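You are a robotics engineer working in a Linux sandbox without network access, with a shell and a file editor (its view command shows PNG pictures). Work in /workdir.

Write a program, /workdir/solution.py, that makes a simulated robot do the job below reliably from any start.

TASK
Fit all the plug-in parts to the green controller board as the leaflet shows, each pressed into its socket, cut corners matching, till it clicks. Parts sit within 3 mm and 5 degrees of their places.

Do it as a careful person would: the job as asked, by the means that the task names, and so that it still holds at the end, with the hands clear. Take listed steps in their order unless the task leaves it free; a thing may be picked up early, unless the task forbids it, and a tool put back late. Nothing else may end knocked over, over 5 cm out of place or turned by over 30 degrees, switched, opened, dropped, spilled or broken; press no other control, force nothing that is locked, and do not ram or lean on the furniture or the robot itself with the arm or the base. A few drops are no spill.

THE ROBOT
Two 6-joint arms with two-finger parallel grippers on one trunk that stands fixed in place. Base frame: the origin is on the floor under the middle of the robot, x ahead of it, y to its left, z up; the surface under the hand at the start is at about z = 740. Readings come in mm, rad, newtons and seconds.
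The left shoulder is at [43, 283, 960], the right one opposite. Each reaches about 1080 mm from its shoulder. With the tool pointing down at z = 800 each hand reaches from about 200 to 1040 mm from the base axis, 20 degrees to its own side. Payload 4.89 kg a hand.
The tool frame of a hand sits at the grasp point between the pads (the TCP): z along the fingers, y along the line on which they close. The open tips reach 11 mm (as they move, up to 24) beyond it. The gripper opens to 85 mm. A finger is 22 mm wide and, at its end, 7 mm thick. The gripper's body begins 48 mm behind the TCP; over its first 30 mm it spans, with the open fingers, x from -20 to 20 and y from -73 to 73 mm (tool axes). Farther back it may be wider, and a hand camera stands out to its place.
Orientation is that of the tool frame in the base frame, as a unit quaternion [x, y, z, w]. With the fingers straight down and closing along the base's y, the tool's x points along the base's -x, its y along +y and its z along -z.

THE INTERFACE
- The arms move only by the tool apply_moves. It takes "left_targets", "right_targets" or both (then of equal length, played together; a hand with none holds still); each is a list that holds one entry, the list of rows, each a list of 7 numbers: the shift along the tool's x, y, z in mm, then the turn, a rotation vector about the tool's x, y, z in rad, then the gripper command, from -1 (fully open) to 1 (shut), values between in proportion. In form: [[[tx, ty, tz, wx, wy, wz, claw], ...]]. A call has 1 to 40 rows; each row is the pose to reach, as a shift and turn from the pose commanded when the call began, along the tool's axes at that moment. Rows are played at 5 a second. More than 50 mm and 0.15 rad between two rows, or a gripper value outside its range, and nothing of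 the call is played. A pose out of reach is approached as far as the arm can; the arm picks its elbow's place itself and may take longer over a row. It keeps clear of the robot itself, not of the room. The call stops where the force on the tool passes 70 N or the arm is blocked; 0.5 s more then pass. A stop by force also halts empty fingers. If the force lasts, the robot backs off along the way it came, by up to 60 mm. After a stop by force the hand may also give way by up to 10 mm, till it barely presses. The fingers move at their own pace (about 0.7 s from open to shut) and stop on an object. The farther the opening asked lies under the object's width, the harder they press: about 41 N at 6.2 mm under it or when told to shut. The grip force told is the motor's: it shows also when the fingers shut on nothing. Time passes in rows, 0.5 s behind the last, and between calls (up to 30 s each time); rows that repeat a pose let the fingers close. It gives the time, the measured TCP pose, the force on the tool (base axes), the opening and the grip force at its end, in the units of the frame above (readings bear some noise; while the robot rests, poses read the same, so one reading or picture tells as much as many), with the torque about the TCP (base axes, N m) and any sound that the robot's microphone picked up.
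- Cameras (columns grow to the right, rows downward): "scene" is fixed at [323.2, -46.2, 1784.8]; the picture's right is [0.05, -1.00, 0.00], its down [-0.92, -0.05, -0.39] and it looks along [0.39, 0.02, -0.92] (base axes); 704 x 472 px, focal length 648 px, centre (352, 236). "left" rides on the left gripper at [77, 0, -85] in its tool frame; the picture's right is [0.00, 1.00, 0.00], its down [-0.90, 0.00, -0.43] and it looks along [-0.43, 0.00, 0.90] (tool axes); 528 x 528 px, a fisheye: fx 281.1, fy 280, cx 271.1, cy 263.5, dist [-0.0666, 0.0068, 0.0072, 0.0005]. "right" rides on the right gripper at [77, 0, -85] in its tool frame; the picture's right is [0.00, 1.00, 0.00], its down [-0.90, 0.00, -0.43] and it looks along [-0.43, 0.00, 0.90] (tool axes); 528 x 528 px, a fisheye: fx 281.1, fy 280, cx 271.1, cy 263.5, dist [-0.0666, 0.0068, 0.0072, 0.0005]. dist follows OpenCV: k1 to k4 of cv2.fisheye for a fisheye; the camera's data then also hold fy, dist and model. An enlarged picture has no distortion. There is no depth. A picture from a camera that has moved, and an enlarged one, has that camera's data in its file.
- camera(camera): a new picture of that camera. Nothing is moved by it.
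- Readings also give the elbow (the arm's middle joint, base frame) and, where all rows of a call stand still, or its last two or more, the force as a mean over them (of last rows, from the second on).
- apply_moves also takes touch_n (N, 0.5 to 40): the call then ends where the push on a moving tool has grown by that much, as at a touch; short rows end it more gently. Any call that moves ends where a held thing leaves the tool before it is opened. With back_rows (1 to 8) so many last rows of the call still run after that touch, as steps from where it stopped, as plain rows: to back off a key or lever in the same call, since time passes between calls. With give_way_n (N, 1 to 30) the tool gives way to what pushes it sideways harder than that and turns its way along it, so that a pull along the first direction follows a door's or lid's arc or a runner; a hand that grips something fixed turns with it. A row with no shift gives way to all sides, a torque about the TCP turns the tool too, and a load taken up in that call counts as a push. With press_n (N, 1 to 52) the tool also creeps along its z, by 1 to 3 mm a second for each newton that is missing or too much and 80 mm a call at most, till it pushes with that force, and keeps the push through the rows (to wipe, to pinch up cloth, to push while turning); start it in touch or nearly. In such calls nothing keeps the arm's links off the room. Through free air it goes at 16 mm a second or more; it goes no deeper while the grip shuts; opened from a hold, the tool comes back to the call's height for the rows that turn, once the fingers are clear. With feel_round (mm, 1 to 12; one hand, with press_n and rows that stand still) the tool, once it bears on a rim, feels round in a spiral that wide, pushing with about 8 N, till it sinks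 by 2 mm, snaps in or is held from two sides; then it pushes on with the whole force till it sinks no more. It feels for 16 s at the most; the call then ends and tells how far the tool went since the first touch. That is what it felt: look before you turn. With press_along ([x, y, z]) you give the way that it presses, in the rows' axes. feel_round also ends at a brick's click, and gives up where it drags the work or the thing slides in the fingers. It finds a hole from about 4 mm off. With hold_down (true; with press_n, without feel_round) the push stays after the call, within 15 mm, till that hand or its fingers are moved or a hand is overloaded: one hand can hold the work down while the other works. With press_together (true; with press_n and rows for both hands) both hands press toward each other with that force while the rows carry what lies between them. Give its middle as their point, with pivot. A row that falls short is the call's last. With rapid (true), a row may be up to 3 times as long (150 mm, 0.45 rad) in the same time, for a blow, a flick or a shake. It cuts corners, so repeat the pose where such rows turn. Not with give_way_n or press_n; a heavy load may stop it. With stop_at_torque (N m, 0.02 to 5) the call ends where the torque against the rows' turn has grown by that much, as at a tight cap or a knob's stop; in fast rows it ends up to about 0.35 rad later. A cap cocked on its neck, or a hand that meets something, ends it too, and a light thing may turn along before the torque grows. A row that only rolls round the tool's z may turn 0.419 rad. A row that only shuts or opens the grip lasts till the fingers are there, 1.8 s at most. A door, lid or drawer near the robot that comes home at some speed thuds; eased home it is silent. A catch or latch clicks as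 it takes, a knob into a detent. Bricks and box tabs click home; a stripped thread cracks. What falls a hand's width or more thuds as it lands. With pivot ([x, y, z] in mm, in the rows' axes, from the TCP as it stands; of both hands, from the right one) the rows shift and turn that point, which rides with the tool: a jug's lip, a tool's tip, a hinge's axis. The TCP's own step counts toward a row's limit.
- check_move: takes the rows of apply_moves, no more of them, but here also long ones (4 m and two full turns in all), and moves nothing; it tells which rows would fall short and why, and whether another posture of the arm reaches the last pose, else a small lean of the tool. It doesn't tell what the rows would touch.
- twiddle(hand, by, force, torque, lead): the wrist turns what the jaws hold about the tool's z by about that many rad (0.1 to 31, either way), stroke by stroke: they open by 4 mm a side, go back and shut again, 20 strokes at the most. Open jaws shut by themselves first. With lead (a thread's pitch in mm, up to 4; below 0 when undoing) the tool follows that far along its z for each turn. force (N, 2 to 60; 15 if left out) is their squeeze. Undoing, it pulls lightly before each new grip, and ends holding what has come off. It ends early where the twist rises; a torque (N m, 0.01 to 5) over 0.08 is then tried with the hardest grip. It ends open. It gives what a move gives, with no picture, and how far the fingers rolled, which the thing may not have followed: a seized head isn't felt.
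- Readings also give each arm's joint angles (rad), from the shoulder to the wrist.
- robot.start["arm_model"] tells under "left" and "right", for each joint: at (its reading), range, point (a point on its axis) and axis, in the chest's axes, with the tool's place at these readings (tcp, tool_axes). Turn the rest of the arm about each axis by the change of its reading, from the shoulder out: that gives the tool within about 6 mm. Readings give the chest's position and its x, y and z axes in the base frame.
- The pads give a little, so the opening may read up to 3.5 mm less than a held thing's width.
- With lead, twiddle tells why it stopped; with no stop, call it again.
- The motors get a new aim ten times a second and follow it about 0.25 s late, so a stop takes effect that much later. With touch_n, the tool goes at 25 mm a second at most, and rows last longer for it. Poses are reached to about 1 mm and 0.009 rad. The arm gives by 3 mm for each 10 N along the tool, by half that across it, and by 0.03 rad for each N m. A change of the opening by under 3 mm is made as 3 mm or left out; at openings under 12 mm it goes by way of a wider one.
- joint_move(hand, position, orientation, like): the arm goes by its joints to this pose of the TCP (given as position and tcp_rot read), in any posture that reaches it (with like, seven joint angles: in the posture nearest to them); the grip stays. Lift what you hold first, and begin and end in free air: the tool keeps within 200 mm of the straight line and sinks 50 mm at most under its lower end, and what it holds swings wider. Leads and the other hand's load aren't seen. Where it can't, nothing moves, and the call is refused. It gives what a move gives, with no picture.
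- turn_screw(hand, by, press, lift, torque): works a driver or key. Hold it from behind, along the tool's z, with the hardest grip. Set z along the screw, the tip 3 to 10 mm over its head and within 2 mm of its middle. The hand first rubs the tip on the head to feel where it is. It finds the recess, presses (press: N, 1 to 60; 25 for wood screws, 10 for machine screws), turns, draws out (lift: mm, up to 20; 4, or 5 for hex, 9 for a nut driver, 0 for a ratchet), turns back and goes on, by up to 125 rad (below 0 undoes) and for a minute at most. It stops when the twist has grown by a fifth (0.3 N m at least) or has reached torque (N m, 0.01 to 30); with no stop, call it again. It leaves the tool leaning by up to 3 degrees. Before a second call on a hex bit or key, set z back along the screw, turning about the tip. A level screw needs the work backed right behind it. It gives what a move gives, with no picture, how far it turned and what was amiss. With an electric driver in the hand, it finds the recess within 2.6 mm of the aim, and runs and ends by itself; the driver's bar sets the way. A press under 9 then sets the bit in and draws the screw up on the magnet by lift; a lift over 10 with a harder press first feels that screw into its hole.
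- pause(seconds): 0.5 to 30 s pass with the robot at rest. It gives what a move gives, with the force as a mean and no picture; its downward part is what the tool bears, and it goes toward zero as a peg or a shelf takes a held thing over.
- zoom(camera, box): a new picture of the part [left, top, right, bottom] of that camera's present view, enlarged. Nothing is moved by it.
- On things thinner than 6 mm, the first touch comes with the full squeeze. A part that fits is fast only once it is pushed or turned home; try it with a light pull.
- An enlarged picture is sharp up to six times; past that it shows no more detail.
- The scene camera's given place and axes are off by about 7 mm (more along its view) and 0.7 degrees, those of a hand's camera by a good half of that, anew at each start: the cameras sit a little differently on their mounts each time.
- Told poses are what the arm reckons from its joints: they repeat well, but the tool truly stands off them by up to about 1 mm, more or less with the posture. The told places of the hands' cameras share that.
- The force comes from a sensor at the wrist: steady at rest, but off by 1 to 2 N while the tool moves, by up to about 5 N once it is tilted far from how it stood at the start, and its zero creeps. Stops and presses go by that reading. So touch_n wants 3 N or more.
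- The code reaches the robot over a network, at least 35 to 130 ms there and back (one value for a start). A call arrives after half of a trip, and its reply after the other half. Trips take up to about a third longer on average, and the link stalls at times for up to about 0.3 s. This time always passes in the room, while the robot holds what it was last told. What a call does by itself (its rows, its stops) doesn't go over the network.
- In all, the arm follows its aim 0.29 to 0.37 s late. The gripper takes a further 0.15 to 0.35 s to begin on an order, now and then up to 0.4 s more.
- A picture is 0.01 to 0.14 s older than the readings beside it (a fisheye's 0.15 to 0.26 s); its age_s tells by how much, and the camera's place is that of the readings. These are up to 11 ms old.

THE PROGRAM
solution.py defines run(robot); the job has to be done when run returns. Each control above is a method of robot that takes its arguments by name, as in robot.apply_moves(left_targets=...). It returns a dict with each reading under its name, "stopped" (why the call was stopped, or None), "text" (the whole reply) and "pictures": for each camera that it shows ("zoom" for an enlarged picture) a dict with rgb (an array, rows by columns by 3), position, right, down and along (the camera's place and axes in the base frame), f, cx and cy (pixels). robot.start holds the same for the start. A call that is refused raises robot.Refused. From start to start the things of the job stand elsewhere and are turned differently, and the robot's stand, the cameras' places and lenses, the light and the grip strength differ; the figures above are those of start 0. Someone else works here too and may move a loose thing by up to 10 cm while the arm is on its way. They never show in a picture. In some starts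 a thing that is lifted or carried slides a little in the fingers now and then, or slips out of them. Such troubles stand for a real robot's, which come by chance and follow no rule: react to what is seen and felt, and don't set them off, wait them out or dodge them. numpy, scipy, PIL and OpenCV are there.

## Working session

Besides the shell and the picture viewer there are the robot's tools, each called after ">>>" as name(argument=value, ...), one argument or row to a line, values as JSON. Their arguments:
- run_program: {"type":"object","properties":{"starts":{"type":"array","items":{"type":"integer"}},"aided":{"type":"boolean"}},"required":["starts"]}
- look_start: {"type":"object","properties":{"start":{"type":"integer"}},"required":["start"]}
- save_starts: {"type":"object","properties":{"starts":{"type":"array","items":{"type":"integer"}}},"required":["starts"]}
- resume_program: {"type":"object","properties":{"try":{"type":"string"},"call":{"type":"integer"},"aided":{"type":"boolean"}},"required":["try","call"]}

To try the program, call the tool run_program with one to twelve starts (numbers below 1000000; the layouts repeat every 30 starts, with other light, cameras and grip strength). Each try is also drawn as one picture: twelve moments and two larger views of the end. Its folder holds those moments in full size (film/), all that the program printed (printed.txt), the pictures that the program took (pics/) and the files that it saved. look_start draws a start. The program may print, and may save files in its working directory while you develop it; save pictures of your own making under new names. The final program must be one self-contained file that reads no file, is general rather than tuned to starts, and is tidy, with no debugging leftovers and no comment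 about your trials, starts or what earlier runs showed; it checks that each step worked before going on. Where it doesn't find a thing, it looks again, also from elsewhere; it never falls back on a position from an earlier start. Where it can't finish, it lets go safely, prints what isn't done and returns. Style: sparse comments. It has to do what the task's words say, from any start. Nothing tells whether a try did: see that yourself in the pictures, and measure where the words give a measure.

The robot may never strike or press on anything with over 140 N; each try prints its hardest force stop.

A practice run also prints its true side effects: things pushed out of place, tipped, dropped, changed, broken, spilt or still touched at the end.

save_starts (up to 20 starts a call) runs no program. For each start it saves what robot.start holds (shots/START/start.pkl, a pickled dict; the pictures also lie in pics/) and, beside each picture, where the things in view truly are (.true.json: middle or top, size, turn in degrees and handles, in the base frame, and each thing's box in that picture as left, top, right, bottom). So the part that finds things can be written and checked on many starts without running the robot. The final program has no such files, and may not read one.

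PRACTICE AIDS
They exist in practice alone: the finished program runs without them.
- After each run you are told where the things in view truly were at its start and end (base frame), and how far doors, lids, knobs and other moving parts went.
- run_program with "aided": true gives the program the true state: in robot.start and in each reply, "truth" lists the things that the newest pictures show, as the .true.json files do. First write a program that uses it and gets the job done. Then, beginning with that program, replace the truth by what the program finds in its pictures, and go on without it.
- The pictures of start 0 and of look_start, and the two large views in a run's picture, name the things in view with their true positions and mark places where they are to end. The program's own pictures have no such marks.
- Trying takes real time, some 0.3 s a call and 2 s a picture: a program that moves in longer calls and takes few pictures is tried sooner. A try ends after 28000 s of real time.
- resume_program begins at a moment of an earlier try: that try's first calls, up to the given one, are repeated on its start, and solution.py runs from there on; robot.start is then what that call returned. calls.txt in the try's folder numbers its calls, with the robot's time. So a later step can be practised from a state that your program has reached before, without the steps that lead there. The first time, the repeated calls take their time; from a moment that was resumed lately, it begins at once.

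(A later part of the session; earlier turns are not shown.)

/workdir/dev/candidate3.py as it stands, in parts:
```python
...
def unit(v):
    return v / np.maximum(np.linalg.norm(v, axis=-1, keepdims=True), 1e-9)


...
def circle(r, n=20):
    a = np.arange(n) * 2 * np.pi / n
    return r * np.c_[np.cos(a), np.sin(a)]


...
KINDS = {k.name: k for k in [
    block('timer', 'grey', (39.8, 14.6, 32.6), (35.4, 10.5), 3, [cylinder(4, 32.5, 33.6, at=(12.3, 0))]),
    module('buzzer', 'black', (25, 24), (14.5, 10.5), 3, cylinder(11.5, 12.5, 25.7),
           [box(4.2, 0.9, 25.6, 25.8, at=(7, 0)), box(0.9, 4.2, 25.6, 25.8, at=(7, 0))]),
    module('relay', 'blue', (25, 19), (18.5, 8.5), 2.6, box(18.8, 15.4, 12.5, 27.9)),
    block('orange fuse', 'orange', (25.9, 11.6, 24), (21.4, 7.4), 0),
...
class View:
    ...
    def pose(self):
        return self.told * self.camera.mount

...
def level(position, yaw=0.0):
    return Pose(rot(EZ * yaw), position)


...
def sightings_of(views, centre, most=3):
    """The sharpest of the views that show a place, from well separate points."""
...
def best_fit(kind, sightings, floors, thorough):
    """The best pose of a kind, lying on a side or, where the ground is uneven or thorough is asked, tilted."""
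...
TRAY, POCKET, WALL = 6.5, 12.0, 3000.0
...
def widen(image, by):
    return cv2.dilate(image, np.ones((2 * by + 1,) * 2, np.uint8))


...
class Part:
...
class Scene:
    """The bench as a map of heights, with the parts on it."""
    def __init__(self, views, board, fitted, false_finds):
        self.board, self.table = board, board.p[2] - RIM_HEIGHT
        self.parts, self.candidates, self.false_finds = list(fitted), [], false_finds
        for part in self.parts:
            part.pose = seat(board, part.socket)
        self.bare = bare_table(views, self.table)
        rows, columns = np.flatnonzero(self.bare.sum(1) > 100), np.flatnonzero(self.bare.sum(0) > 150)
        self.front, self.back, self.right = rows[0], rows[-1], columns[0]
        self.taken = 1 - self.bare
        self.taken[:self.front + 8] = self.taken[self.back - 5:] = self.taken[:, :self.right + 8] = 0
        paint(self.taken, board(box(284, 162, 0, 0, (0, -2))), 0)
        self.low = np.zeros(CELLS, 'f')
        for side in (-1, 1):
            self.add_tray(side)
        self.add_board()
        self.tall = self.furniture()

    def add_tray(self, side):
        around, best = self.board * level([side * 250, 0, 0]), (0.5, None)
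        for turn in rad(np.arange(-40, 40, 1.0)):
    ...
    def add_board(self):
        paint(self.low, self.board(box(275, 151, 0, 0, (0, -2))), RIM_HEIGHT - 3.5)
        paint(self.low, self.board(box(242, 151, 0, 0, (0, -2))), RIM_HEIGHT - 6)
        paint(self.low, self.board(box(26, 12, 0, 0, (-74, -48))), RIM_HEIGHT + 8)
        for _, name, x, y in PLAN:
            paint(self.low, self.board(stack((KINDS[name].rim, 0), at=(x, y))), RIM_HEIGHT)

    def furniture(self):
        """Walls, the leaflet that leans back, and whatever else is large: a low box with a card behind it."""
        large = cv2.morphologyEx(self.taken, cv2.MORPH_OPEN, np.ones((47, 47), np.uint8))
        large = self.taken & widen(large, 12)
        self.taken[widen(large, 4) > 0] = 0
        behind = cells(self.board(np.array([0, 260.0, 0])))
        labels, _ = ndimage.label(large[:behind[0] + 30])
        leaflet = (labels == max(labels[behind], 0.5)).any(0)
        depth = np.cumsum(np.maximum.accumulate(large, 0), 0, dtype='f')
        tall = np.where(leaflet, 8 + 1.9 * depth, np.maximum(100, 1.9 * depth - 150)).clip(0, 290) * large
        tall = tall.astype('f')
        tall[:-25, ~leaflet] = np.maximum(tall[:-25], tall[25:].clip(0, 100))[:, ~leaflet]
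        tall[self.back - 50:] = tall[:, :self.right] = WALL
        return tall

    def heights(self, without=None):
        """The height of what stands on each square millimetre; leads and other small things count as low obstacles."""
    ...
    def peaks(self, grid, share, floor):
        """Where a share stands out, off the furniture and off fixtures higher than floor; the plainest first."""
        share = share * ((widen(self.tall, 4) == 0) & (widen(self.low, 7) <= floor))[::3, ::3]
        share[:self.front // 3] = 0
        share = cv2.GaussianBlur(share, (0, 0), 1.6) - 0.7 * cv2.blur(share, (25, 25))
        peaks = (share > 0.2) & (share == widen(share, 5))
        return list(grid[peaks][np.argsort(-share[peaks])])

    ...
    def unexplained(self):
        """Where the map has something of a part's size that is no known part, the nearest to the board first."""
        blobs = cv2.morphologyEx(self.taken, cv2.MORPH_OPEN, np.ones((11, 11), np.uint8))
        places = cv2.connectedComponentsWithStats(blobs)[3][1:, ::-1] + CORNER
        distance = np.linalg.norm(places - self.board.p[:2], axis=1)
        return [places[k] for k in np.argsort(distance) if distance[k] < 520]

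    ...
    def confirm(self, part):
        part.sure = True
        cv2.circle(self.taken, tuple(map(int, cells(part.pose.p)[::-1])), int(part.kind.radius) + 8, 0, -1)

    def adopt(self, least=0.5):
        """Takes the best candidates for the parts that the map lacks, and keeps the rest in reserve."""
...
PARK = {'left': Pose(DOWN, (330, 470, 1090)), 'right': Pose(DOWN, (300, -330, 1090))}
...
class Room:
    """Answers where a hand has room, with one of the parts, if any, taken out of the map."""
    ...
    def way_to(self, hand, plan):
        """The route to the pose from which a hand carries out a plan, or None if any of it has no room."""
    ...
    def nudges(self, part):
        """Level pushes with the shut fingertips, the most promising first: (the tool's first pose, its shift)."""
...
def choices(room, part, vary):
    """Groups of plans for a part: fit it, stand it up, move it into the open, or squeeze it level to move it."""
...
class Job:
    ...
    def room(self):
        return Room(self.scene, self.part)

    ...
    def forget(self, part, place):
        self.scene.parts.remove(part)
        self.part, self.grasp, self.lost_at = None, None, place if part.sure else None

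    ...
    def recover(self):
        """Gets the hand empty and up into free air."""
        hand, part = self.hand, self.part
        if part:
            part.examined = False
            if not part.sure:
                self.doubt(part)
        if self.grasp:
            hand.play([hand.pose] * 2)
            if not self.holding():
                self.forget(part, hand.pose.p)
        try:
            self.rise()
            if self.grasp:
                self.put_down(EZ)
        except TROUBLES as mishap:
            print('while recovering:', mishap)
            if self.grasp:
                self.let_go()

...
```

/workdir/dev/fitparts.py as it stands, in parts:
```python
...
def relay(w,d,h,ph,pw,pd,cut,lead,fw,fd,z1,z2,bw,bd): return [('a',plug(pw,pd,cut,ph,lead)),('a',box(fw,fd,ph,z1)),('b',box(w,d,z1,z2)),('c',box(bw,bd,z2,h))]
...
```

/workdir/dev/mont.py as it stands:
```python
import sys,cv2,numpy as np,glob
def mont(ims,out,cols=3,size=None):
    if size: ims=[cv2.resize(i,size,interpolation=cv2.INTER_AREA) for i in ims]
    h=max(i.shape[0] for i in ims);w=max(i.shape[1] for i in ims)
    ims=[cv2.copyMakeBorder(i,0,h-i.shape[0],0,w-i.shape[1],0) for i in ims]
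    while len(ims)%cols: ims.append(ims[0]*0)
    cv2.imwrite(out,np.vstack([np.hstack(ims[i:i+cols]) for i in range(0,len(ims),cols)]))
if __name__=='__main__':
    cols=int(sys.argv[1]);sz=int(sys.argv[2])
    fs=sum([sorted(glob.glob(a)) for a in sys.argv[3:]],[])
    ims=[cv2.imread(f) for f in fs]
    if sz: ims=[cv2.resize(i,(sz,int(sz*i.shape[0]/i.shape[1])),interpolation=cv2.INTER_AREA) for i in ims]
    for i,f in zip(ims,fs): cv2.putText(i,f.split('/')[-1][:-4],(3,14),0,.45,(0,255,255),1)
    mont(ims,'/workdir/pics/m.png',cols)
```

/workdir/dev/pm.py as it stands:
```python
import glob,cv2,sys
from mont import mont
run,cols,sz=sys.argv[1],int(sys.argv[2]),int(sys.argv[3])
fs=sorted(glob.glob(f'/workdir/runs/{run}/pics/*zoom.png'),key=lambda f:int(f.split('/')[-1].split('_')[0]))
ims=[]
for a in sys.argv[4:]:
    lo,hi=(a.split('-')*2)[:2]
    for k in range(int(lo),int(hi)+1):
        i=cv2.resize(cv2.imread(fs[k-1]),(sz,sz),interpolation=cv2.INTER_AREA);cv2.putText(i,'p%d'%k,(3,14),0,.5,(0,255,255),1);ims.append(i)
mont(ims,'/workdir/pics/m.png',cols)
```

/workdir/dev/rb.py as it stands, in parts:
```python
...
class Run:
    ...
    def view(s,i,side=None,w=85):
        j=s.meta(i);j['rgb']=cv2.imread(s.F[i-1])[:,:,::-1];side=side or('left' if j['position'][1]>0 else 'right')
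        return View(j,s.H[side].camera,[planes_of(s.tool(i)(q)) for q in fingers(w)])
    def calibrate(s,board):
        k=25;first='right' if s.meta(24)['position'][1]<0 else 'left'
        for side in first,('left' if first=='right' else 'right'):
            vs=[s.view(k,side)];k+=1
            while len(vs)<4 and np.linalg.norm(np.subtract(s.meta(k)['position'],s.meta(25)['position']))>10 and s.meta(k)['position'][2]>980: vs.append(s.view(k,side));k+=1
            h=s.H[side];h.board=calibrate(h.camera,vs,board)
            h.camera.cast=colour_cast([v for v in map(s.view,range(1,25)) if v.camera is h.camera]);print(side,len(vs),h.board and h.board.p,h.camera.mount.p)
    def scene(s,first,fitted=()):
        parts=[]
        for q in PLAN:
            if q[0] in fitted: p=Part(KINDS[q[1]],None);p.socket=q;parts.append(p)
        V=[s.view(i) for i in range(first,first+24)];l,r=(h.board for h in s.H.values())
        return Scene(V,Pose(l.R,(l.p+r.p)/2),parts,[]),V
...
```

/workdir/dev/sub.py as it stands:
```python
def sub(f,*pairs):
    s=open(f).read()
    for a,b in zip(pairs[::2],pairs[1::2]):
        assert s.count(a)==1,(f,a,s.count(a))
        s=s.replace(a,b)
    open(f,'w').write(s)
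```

View /workdir/pics/m.png

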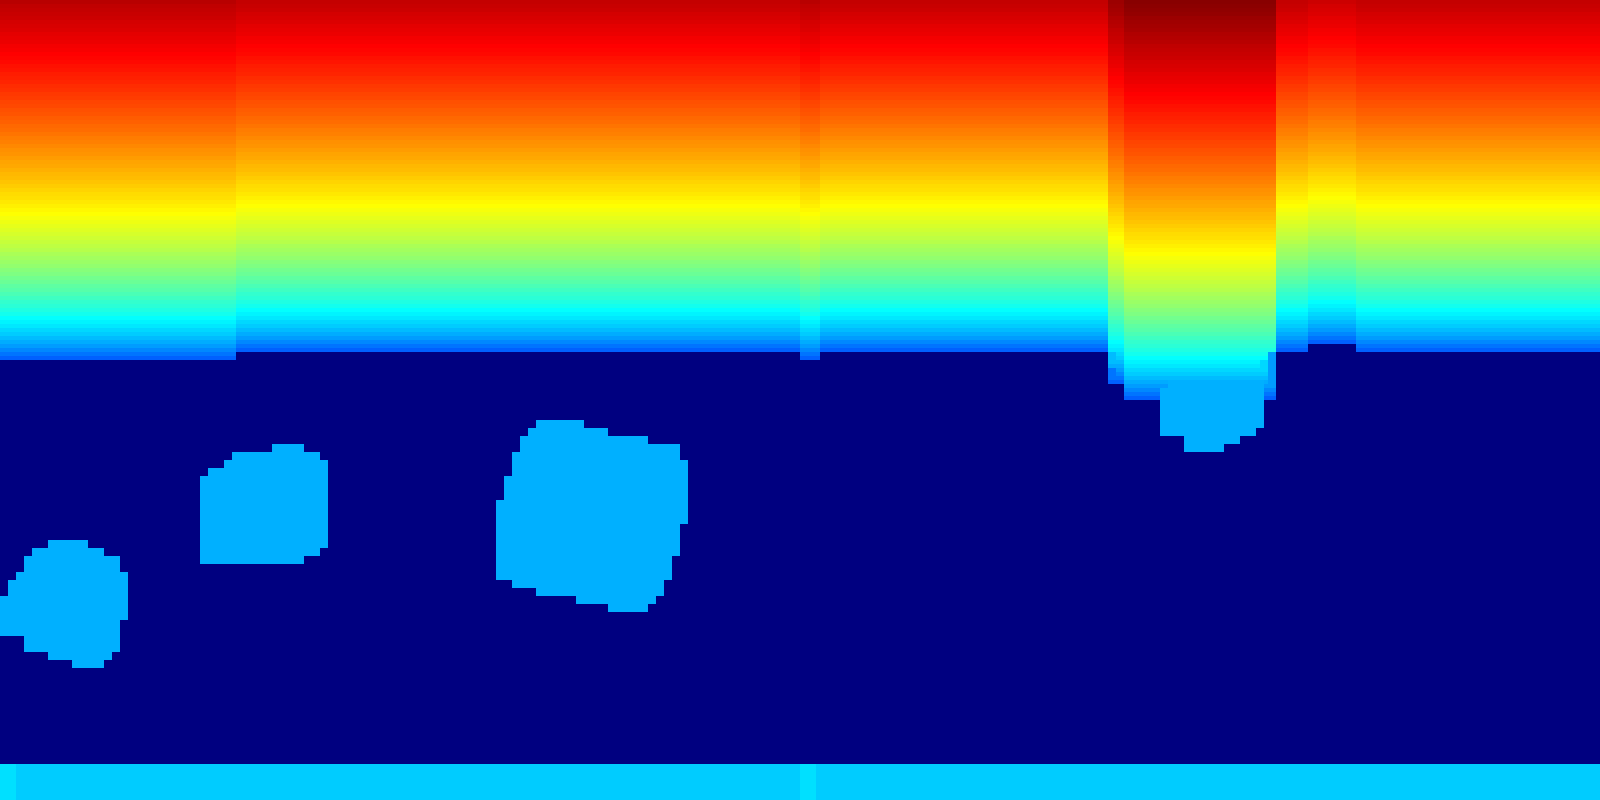

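```bash
cd /workdir/dev && export OMP_NUM_THREADS=1 OPENBLAS_NUM_THREADS=1 && cat > t33.py <<'E'
from rb import *
R=Run('056_start14013');R.calibrate(level([662,-90,767.5],-np.pi/2))
S0,V0=R.scene(1);S,V=R.scene(147,('BZ1','TIMER','K1','K2'))
k=KINDS['relay'];vs=[R.view(i,'right',0) for i in(233,234)]
f=best_fit(k,sightings_of(vs,np.array([829,-66,750.])),np.array([S.table]),True);print(f.pose.p,f.pose.R,f.quality,'far x',f.pose(k.corners)[:,0].max())
p=Part(k,f.pose);S.parts.append(p);S.confirm(p)
for h in R.H.values(): h.pose=PARK[h.side]
for name,tall in('merged',S.tall),('straight',S0.tall):
    S.tall=tall;room=Room(S,p)
    print(name,[ (len(g),sum(room.way_to(R.H['right'],q) is not None for q in g[:10])) for g in choices(room,p,0)],[(b.p.round(),s.round()) for b,s in room.nudges(p)[:3]])
pickle.dump((f.pose.R,f.pose.p),open('/tmp/relay.pkl','wb'))
E
python3 t33.py; cd ..; python3 dev/pm.py 056_start14013 2 600 233-234; ls /tmp/scene_start* 2>/dev/null | wc -l; cat dev/t24.py | head -40
```

```text
left 3 [660.88 -89.85 767.51] [ 0.21 -3.39  2.68]
right 4 [662.48 -89.92 767.51] [1.38 4.25 2.67]
[829.65 -66.77 749.94] [[-0.53 -0.38  0.76]
 [ 0.85 -0.23  0.48]
 [-0.01  0.9   0.44]] 0.9766816812551681 far x 848.1313503428607
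merged [(0, 0), (0, 0), (0, 0)] []
straight [(0, 0), (13, 10), (0, 0)] [(array([830., -38., 777.]), array([ -0., -56.,   0.])), (array([830., -94., 777.]), array([ 0., 56.,  0.])), (array([823., -41., 777.]), array([  6., -23.,   0.]))]
9
from lib import *
class Cam:
    def __init__(s): s.mount=Pose(np.eye(3),np.zeros(3));s.cast=np.zeros(2)
def pic(folder,i): return run_view(folder,i)[0]
f='041_start24'
for first in (1,32,63):
    C=Cam()
    for k in (6,18):
        v=View(pic(f,first+k-1),C)
        sc,b=match_board(v,level(BENCH_MIDDLE+EZ*RIM_HEIGHT),200,rad(np.arange(0,360,3)),2.0)
        print('middle',sc,b.p,np.degrees(rotvec(b.R))[2])
    V=[View(pic(f,first+24+k),C) for k in range(7)]
    for v in V:
        sc,q=match_board(v,b,16,rad([-2,-1,0,1,2]));print('  ',round(sc,3),q.p,np.degrees(rotvec(q.R))[2])
    for n in (4,7):
        C.mount=Pose(np.eye(3),np.zeros(3))
        q,ok=calibrate(C,V[:n],b,0.15);print(n,q.p,ok,C.mount.p,np.degrees(rotvec(C.mount.R)))
```

View /workdir/pics/m.png

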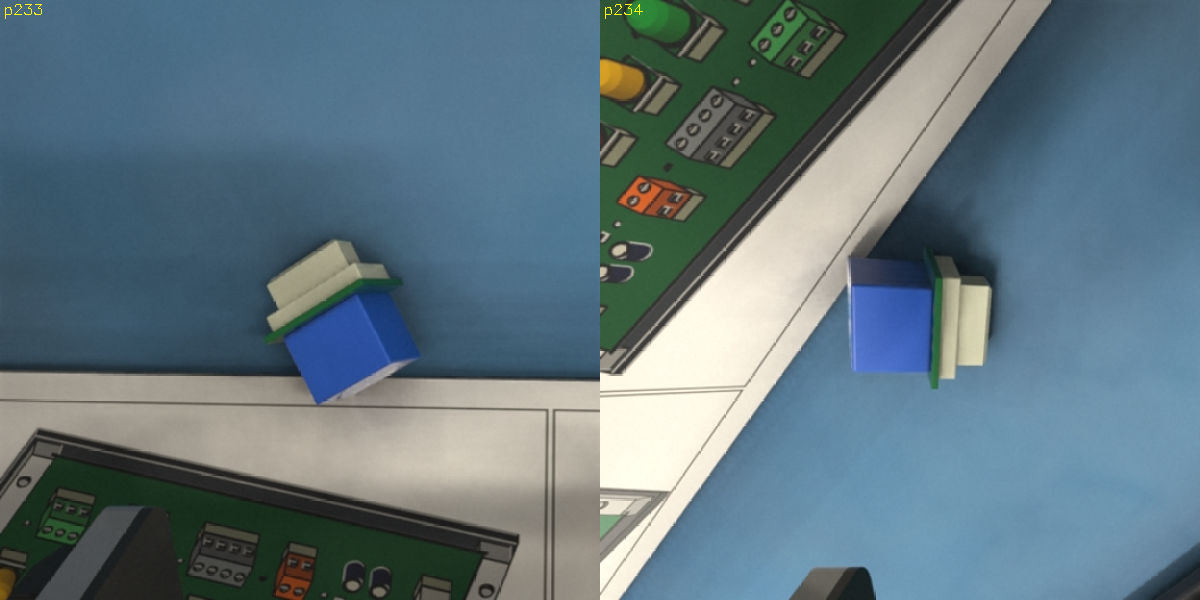

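```bash
cd /workdir && export OMP_NUM_THREADS=1 OPENBLAS_NUM_THREADS=1 && PYTHONPATH=dev python3 - <<'E'
from sub import sub
sub('src/g_scene.py','''        self.add_board()
        self.tall = self.furniture()
''','''        self.add_board()
        self.bulk = cv2.morphologyEx(self.taken, cv2.MORPH_OPEN, np.ones((47, 47), np.uint8))
        self.taken[self.bulk > 0] = 0
        self.tall = self.furniture()
''','''        large = cv2.morphologyEx(self.taken, cv2.MORPH_OPEN, np.ones((47, 47), np.uint8))
        large = self.taken & widen(large, 12)
        self.taken[widen(large, 4) > 0] = 0
        behind''','''        large = self.bulk | (self.taken & widen(self.bulk, 12))
        behind''','''        share = share * ((widen(self.tall, 4) == 0) & (widen(self.low, 7) <= floor))[::3, ::3]
''','''        share = share * ((widen(self.bulk, 3) == 0) & (self.tall < WALL) & (widen(self.low, 7) <= floor))[::3, ::3]
''','''int(part.kind.radius) + 8, 0, -1)
''','''int(part.kind.radius) + 8, 0, -1)
        self.tall = self.furniture()
''')
sub('src/i_job.py','''                self.forget(part, hand.pose.p)
''','''                back = part.pose.p - hand.pose.p
                self.forget(part, hand.pose.p + unit(back) * min(np.linalg.norm(back) / 2, 70))
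''')
E
cd dev && cat > t34.py <<'E'
from rb import *
import importlib.util
sp=importlib.util.spec_from_file_location('old','/workdir/dev/candidate3.py');old=importlib.util.module_from_spec(sp);sp.loader.exec_module(old)
ims=[]
for f,b in (('056_start14013',(662,-90)),('053_start1003',(612,10)),('053_start29',(612,-40))):
    R=Run(f);R.calibrate(level([*b,767.5],-np.pi/2));t=time.time();S,V=R.scene(147 if '14013' in f else 1);t1=time.time();S.furniture();print(t1-t,time.time()-t1)
    O=old.Scene(V,S.board,[],[])
    for s in O,S:
        h=(s.heights()-S.table)[200:1050,250:1750];im=cv2.applyColorMap((np.sqrt(h.clip(0,200)/200)*255).astype('uint8'),cv2.COLORMAP_JET)
        for q in s.unexplained(): cv2.circle(im,(int(q[1]+900-250),int(q[0]-100-200)),22,(255,255,255),2)
        ims.append(cv2.resize(im[::-1,::-1],None,fx=.55,fy=.55,interpolation=cv2.INTER_AREA))
mont(ims,'/workdir/pics/m.png',2)
E
python3 t34.py
```

```text
left 3 [660.88 -89.85 767.51] [ 0.21 -3.39  2.68]
right 4 [662.48 -89.92 767.51] [1.38 4.25 2.67]
2.7810983657836914 0.04763531684875488
left 4 [611.52  11.54 767.49] [-0.6   0.41 12.09]
right 4 [613.05   9.27 767.54] [-0.14  0.18 -2.96]
2.7391536235809326 0.047246456146240234
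left 4 [612.82 -38.98 767.52] [ 3.25  1.62 -1.66]
right 4 [612.06 -40.34 767.51] [2.03 2.1  1.72]
2.66787052154541 0.042272090911865234
```

View /workdir/pics/m.png

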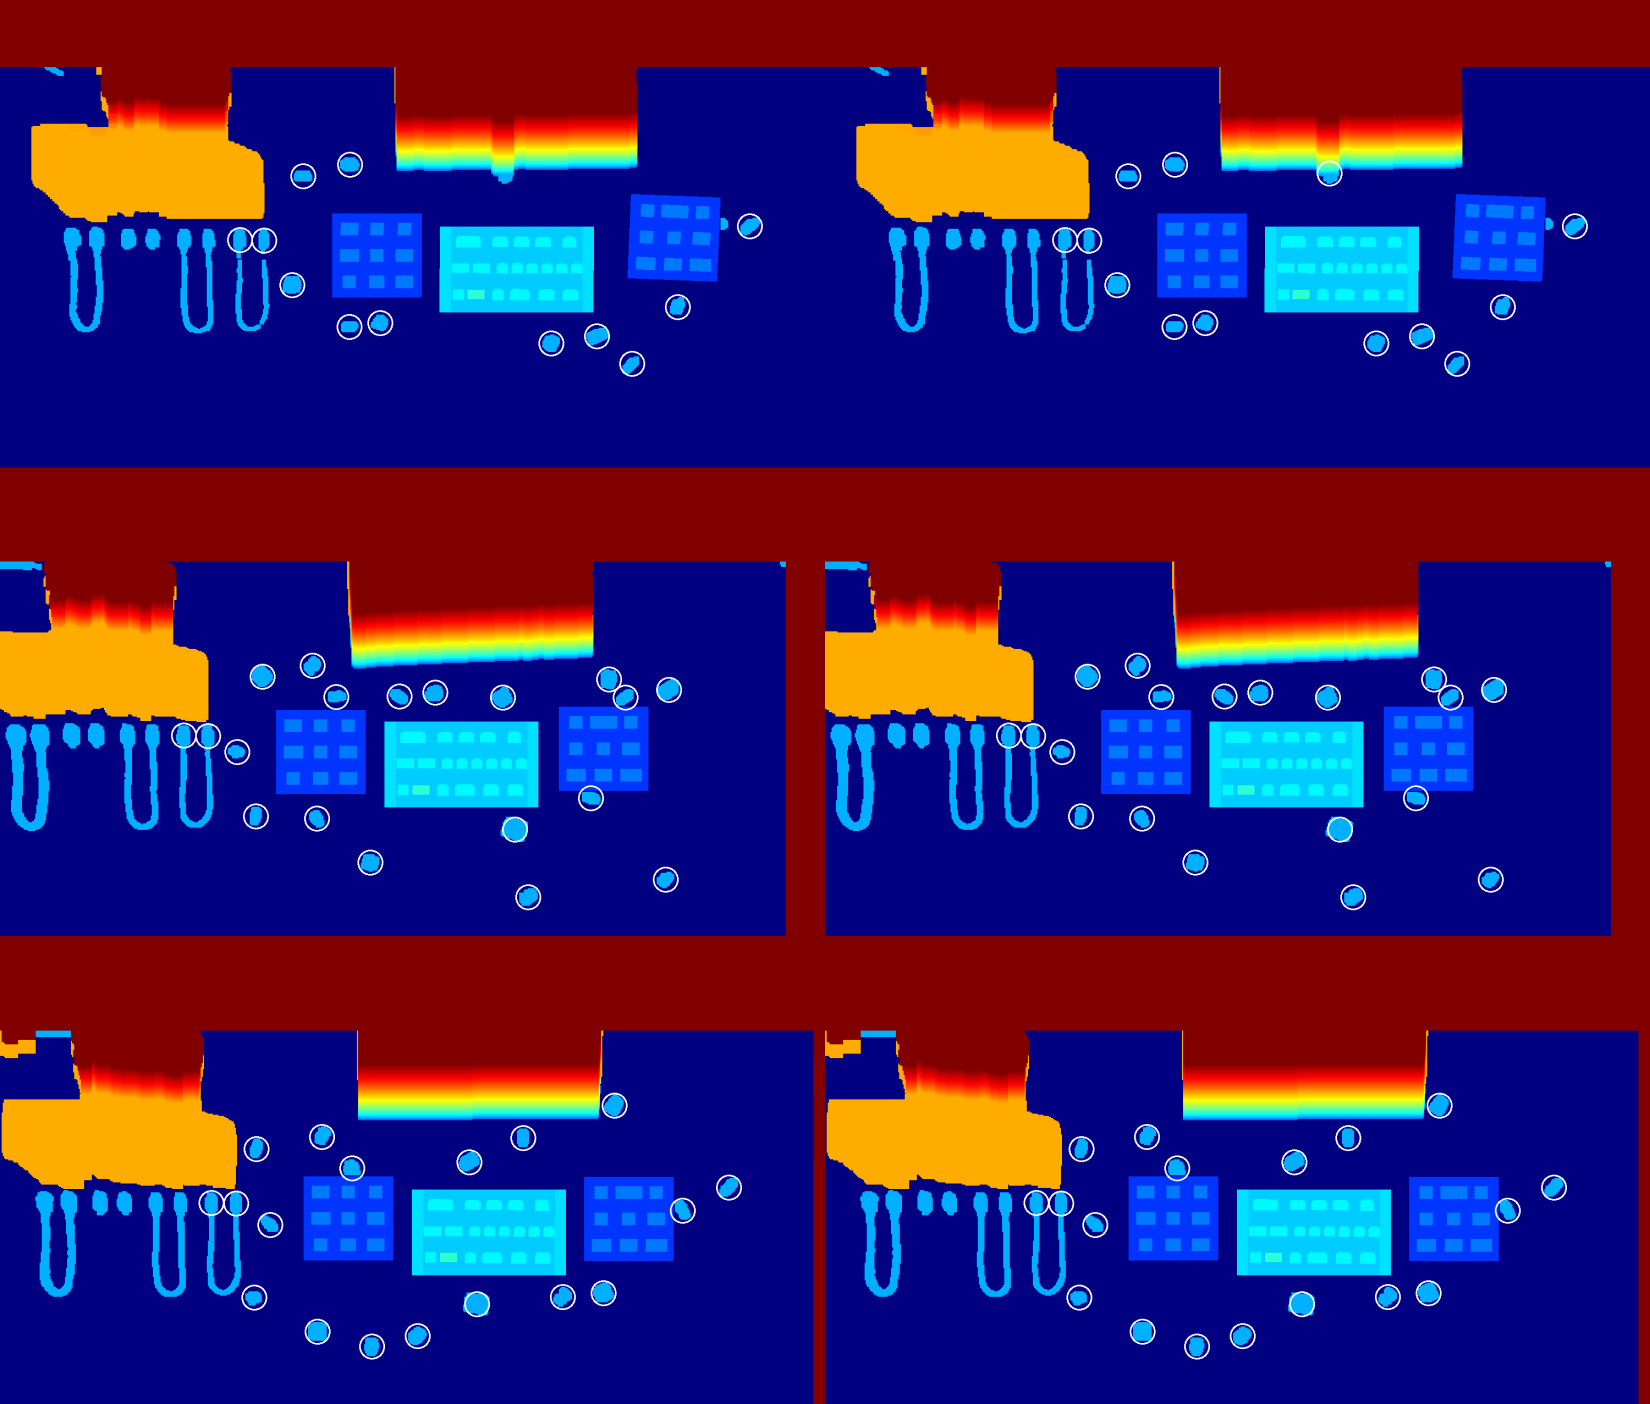

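```bash
cd /workdir; md5sum solution.py dev/candidate3.py; ls; ls dev; wc -l src/*.py; diff -r dev/src_c3 src; ls runs | tail -30
```

```text
449a075eb1d6bbc6a14c9daefe94151a  solution.py
449a075eb1d6bbc6a14c9daefe94151a  dev/candidate3.py
dev
holds.pkl
log.txt
pics
runs
shots
solution.py
src
start0
ba.py
base0.py
base1.py
build.py
cal0.pkl
candidate1.py
candidate2.py
candidate3.py
cols.py
core.py
dat.py
eyes.py
fitboard.py
fitparts.py
kin.py
labels.py
last.py
lastlook.py
lib.py
mont.py
pm.py
qual.py
rb.py
src_c2
src_c3
sub.py
sum.py
t1.py
t10.py
t11.py
t12.py
t13.py
t14.py
t15.py
t16.py
t17.py
t18.py
t19.py
t2.py
t20.py
t21.py
t22.py
t23.py
t24.py
t24b.py
t24c.py
t24d.py
t25.py
t26.py
t27.py
t28.py
t29.py
t3.py
t31.py
t32.py
t33.py
t34.py
t4.py
t5.py
t6.py
t7.py
t8.py
t9.py
tri.py
x_body.py
x_debug.py
x_drop.py
x_exp.py
x_hide.py
x_meet.py
x_survey.py
  167 src/a_geometry.py
   87 src/b_models.py
  104 src/c_view.py
  262 src/d_pose.py
  170 src/e_arm.py
   89 src/f_board.py
  231 src/g_scene.py
  293 src/h_plan.py
  539 src/i_job.py
 1942 total
diff -r dev/src_c3/g_scene.py src/g_scene.py
77a78,79
>         self.bulk = cv2.morphologyEx(self.taken, cv2.MORPH_OPEN, np.ones((47, 47), np.uint8))
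>         self.taken[self.bulk > 0] = 0
105,107c107
<         large = cv2.morphologyEx(self.taken, cv2.MORPH_OPEN, np.ones((47, 47), np.uint8))
<         large = self.taken & widen(large, 12)
<         self.taken[widen(large, 4) > 0] = 0
---
>         large = self.bulk | (self.taken & widen(self.bulk, 12))
137c137
<         share = share * ((widen(self.tall, 4) == 0) & (widen(self.low, 7) <= floor))[::3, ::3]
---
>         share = share * ((widen(self.bulk, 3) == 0) & (self.tall < WALL) & (widen(self.low, 7) <= floor))[::3, ::3]
194a195
>         self.tall = self.furniture()
diff -r dev/src_c3/i_job.py src/i_job.py
480c480,481
<                 self.forget(part, hand.pose.p)
---
>                 back = part.pose.p - hand.pose.p
>                 self.forget(part, hand.pose.p + unit(back) * min(np.linalg.norm(back) / 2, 70))
041_start27
049_start334
049_start344
049_start377
049_start433
050_start344
051_start306
051_start344
051_start384
051_start433
052_start305
052_start345
052_start354
052_start423
053_start1003
053_start2017
053_start28
053_start29
054_start3054
054_start4061
054_start5078
054_start6085
055_start10009
055_start7092
055_start8106
055_start9110
056_start11010
056_start12031
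056_start13022
056_start14013
```

```bash
cd /workdir; cat src/g_scene.py
```

```text
CORNER, CELLS = np.array([100, -900]), (1200, 1800)
POCKET_WIDTHS = {-1: ((27, 19, 19), (30, 19, 27), (19, 23, 27)), 1: ((19, 44, 19), (19, 19, 27), (30, 27, 34))}
TRAY, POCKET, WALL = 6.5, 12.0, 3000.0
SURE = 0.8


def cells(points):
    index = np.rint(points[..., :2] - CORNER).astype(int)
    return index[..., 0].clip(0, CELLS[0] - 1), index[..., 1].clip(0, CELLS[1] - 1)


def paint(image, points, value):
    cv2.fillConvexPoly(image, cv2.convexHull(np.stack(cells(points)[::-1], 1).astype(np.int32)), value)


def widen(image, by):
    return cv2.dilate(image, np.ones((2 * by + 1,) * 2, np.uint8))


def ground_grid(z, step):
    x, y = np.meshgrid(np.arange(0, CELLS[0], step) + CORNER[0], np.arange(0, CELLS[1], step) + CORNER[1], indexing='ij')
    return np.stack(np.broadcast_arrays(x, y, z), -1).astype('f')


def colour_cast(views):
    """How far a camera's colours are off, judged by the table."""
    seen = np.vstack([chroma(view.log[::8, ::8]).reshape(-1, 3) for view in views])[:, :2]
    blueness = seen[:, 1] - seen[:, 0]
    return np.median(seen[blueness > np.percentile(blueness, 75) - 0.24], 0) - (-0.30, 0.19)


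def bare_table(views, z):
    """Where any view shows the table's own colour."""
    grid = ground_grid(z, 2)
    bare = np.zeros(grid.shape[:2], bool)
    for view in views:
        colours = chroma(view.log) - [*view.camera.cast, 0]
        blue = likeness(colours, 'table') > 0.5
        if blue.sum() > 2000:
            blue &= colours[..., 2] > np.median(colours[blue, 2]) - 0.7
            bare |= (view.sample(grid, blue.astype('f')) > 0.7) & view.frames(grid)
    labels, _ = ndimage.label(bare)
    bare &= np.bincount(labels.ravel())[labels] > 300
    return cv2.resize(bare.astype(np.uint8), CELLS[::-1], interpolation=cv2.INTER_NEAREST)


class Part:
    def __init__(self, kind, pose):
        self.kind, self.pose = kind, pose
        self.socket = None
        self.sure = self.examined = self.clicked = False

    @property
    def upright(self):
        return self.pose.R[2, 2] > np.cos(rad(14))


class Scene:
    """The bench as a map of heights, with the parts on it."""

    def __init__(self, views, board, fitted, false_finds):
        self.board, self.table = board, board.p[2] - RIM_HEIGHT
        self.parts, self.candidates, self.false_finds = list(fitted), [], false_finds
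        for part in self.parts:
            part.pose = seat(board, part.socket)
        self.bare = bare_table(views, self.table)
        rows, columns = np.flatnonzero(self.bare.sum(1) > 100), np.flatnonzero(self.bare.sum(0) > 150)
        self.front, self.back, self.right = rows[0], rows[-1], columns[0]
        self.taken = 1 - self.bare
        self.taken[:self.front + 8] = self.taken[self.back - 5:] = self.taken[:, :self.right + 8] = 0
        paint(self.taken, board(box(284, 162, 0, 0, (0, -2))), 0)
        self.low = np.zeros(CELLS, 'f')
        for side in (-1, 1):
            self.add_tray(side)
        self.add_board()
        self.bulk = cv2.morphologyEx(self.taken, cv2.MORPH_OPEN, np.ones((47, 47), np.uint8))
        self.taken[self.bulk > 0] = 0
        self.tall = self.furniture()

    def add_tray(self, side):
        around, best = self.board * level([side * 250, 0, 0]), (0.5, None)
        for turn in rad(np.arange(-40, 40, 1.0)):
            frame = around * level([0, 0, 0], turn)
            image = self.taken[cells(plane_grid(frame, 200, 200, 2))].astype('f')
            pattern = np.pad(np.ones((79, 74), 'f'), 4, constant_values=-1) / (79 * 74)
            _, score, _, (j, i) = cv2.minMaxLoc(cv2.matchTemplate(image, pattern, cv2.TM_CCORR))
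            best = max(best, (score, frame * level([2 * i - 114, 2 * j - 119, 0])), key=lambda b: b[0])
        tray = best[1]
        if tray is not None:
            paint(self.taken, tray(box(170, 160, 0, 0)), 0)
            paint(self.low, tray(box(158, 148, 0, 0)), TRAY)
            for y, widths in zip((48, 0, -48), POCKET_WIDTHS[side]):
                for x, width in zip((-50, 0, 50), widths):
                    paint(self.low, tray(box(width, 18, 0, 0, (x, y))), POCKET)

    def add_board(self):
        paint(self.low, self.board(box(275, 151, 0, 0, (0, -2))), RIM_HEIGHT - 3.5)
        paint(self.low, self.board(box(242, 151, 0, 0, (0, -2))), RIM_HEIGHT - 6)
        paint(self.low, self.board(box(26, 12, 0, 0, (-74, -48))), RIM_HEIGHT + 8)
        for _, name, x, y in PLAN:
            paint(self.low, self.board(stack((KINDS[name].rim, 0), at=(x, y))), RIM_HEIGHT)

    def furniture(self):
        """Walls, the leaflet that leans back, and whatever else is large: a low box with a card behind it."""
        large = self.bulk | (self.taken & widen(self.bulk, 12))
        behind = cells(self.board(np.array([0, 260.0, 0])))
        labels, _ = ndimage.label(large[:behind[0] + 30])
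        leaflet = (labels == max(labels[behind], 0.5)).any(0)
        depth = np.cumsum(np.maximum.accumulate(large, 0), 0, dtype='f')
        tall = np.where(leaflet, 8 + 1.9 * depth, np.maximum(100, 1.9 * depth - 150)).clip(0, 290) * large
        tall = tall.astype('f')
        tall[:-25, ~leaflet] = np.maximum(tall[:-25], tall[25:].clip(0, 100))[:, ~leaflet]
        tall[self.back - 50:] = tall[:, :self.right] = WALL
        return tall

    def heights(self, without=None):
        """The height of what stands on each square millimetre; leads and other small things count as low obstacles."""
        clutter = cv2.morphologyEx(self.taken, cv2.MORPH_OPEN, np.ones((3, 3), np.uint8)) * np.float32(18)
        height = np.maximum(np.maximum(self.low, clutter), widen(self.tall, 5)) + np.float32(self.table)
        for part in self.parts:
            if part is not without:
                points = part.pose(part.kind.skin)
                np.maximum.at(height, cells(points), points[:, 2])
        return widen(height, 2)

    def floors(self, centre):
        """The heights at which the lowest point of a part may lie round a place."""
        i, j = cells(centre)
        near = self.low[max(i - 28, 0):i + 28, max(j - 28, 0):j + 28]
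        highest = near.max() + (25 if near.max() > POCKET and any(p.socket for p in self.parts) else 0)
        return self.table + np.linspace(near.min(), highest, int(np.ceil((highest - near.min()) / 4.5)) + 1)

    def peaks(self, grid, share, floor):
        """Where a share stands out, off the furniture and off fixtures higher than floor; the plainest first."""
        share = share * ((widen(self.bulk, 3) == 0) & (self.tall < WALL) & (widen(self.low, 7) <= floor))[::3, ::3]
        share[:self.front // 3] = 0
        share = cv2.GaussianBlur(share, (0, 0), 1.6) - 0.7 * cv2.blur(share, (25, 25))
        peaks = (share > 0.2) & (share == widen(share, 5))
        return list(grid[peaks][np.argsort(-share[peaks])])

    def places_with(self, colour, views, grid, shown):
        total = sum(view.sample(grid, likeness(chroma(view.log) - [*view.camera.cast, 0], colour)) * mask
                    for view, mask in zip(views, shown))
        share = total / np.maximum(shown.sum(0, 'f'), 1)
        return self.peaks(grid, share, {'grey': 0, 'black': 0, 'green': POCKET}.get(colour, WALL))

    def other_places(self, views, grid, shown):
        """Where colour alone may not give a part away: wherever the table is covered, and all over the trays and the board."""
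        covered = cv2.blur(1 - bare_table(views, self.table + 8).astype('f'), (11, 11))[::3, ::3] * shown.any(0)
        covered[:self.front // 3 + 6] = 0
        spots = [place for place in self.peaks(grid, covered, 0) if self.vacant(place, 14)]
        return spots[:40] + list(grid[::7, ::7][widen(self.low, 12)[::21, ::21] > 0])

    def unexplained(self):
        """Where the map has something of a part's size that is no known part, the nearest to the board first."""
        blobs = cv2.morphologyEx(self.taken, cv2.MORPH_OPEN, np.ones((11, 11), np.uint8))
        places = cv2.connectedComponentsWithStats(blobs)[3][1:, ::-1] + CORNER
        distance = np.linalg.norm(places - self.board.p[:2], axis=1)
        return [places[k] for k in np.argsort(distance) if distance[k] < 520]

    def vacant(self, point, room=12):
        return all(np.linalg.norm((point - part.pose.p)[:2]) > room for part in self.parts)

    def identify(self, kinds, centre, views):
        """The best fit of any of the kinds near a place, or None."""
        for _ in range(2):
            sightings = sightings_of(views, centre)
            if not sightings:
                return None
            fit = max((best_fit(kind, sightings, self.floors(centre), False) for kind in kinds), key=lambda f: f.score)
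            if np.abs(fit.pose.p - centre)[:2].max() < 10 or fit.quality < 0.3:
                break
            centre = fit.pose.p
        return None if is_lead_plug(fit, sightings, self.table) else fit

    def lacking(self, kind):
        return sum(name == kind.name for _, name, _, _ in PLAN) - sum(part.kind is kind for part in self.parts)

    def on_board(self, place):
        return self.low[cells(place)] > POCKET

    def plausible(self, fit):
        """Whether a fit lies on the bench, and not within a tray or the board."""
        points = fit.pose(fit.kind.skin)
        return cells(fit.pose.p)[0] > self.front + 12 and np.mean(points[:, 2] < self.table + self.low[cells(points)] - 4) < 0.2

    def credit(self, fit):
        return fit.quality - 0.3 * sum(kind is fit.kind and np.linalg.norm(place - fit.pose.p) < 10 for kind, place in self.false_finds)

    def confirm(self, part):
        part.sure = True
        cv2.circle(self.taken, tuple(map(int, cells(part.pose.p)[::-1])), int(part.kind.radius) + 8, 0, -1)
        self.tall = self.furniture()

    def adopt(self, least=0.5):
        """Takes the best candidates for the parts that the map lacks, and keeps the rest in reserve."""
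        fits = sorted(filter(self.plausible, filter(None, self.candidates)), key=self.credit, reverse=True)
        for fit in fits:
            if self.credit(fit) > least and self.lacking(fit.kind) and self.vacant(fit.pose.p):
                self.parts.append(Part(fit.kind, fit.pose))
                if self.credit(fit) > SURE:
                    self.confirm(self.parts[-1])
        self.candidates = [fit for fit in fits if self.vacant(fit.pose.p)]

    def find_parts(self, views, around=None):
        """Adds the parts that the views show and the map lacks: all that are off the board, or those round a place."""
        def wanted(place):
            near = around is None or np.linalg.norm(place - around) < 190
            return near and self.vacant(place, 8) and (not self.on_board(place) or (around is not None and self.on_board(around)))

        grid = ground_grid(self.table + 11 + self.low[::3, ::3], 3)
        shown = np.array([view.shows(grid) for view in views])
        self.candidates = []
        for colours in ('blue',), ('red',), ('orange',), ('yellow',), ('green',), ('grey', 'white'), ('black',):
            kinds = [kind for kind in KINDS.values() if kind.colour in colours]
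            if any(map(self.lacking, kinds)):
                places = islice(filter(wanted, self.places_with(colours[0], views, grid, shown)), 24)
                self.candidates += [self.identify(kinds, place, views) for place in places if self.vacant(place, 14)]
                self.adopt(SURE)
        kinds, rough = list(filter(self.lacking, KINDS.values())), []
        for place in self.other_places(views, grid, shown) if kinds else ():
            if wanted(place):
                sightings = sightings_of(views, place, 2)
                rough += [(*guesses(kind, sightings, self.floors(place)[::2], True, 1)[0], kind) for kind in kinds if sightings]
        rough.sort(key=lambda r: -r[0])
        for kind in kinds:
            places = [pose.p for _, pose, which in rough if which is kind and self.vacant(pose.p)]
            self.candidates += islice(filter(None, (self.identify([kind], place, views) for place in places[:20])), 6)
        self.adopt()
```

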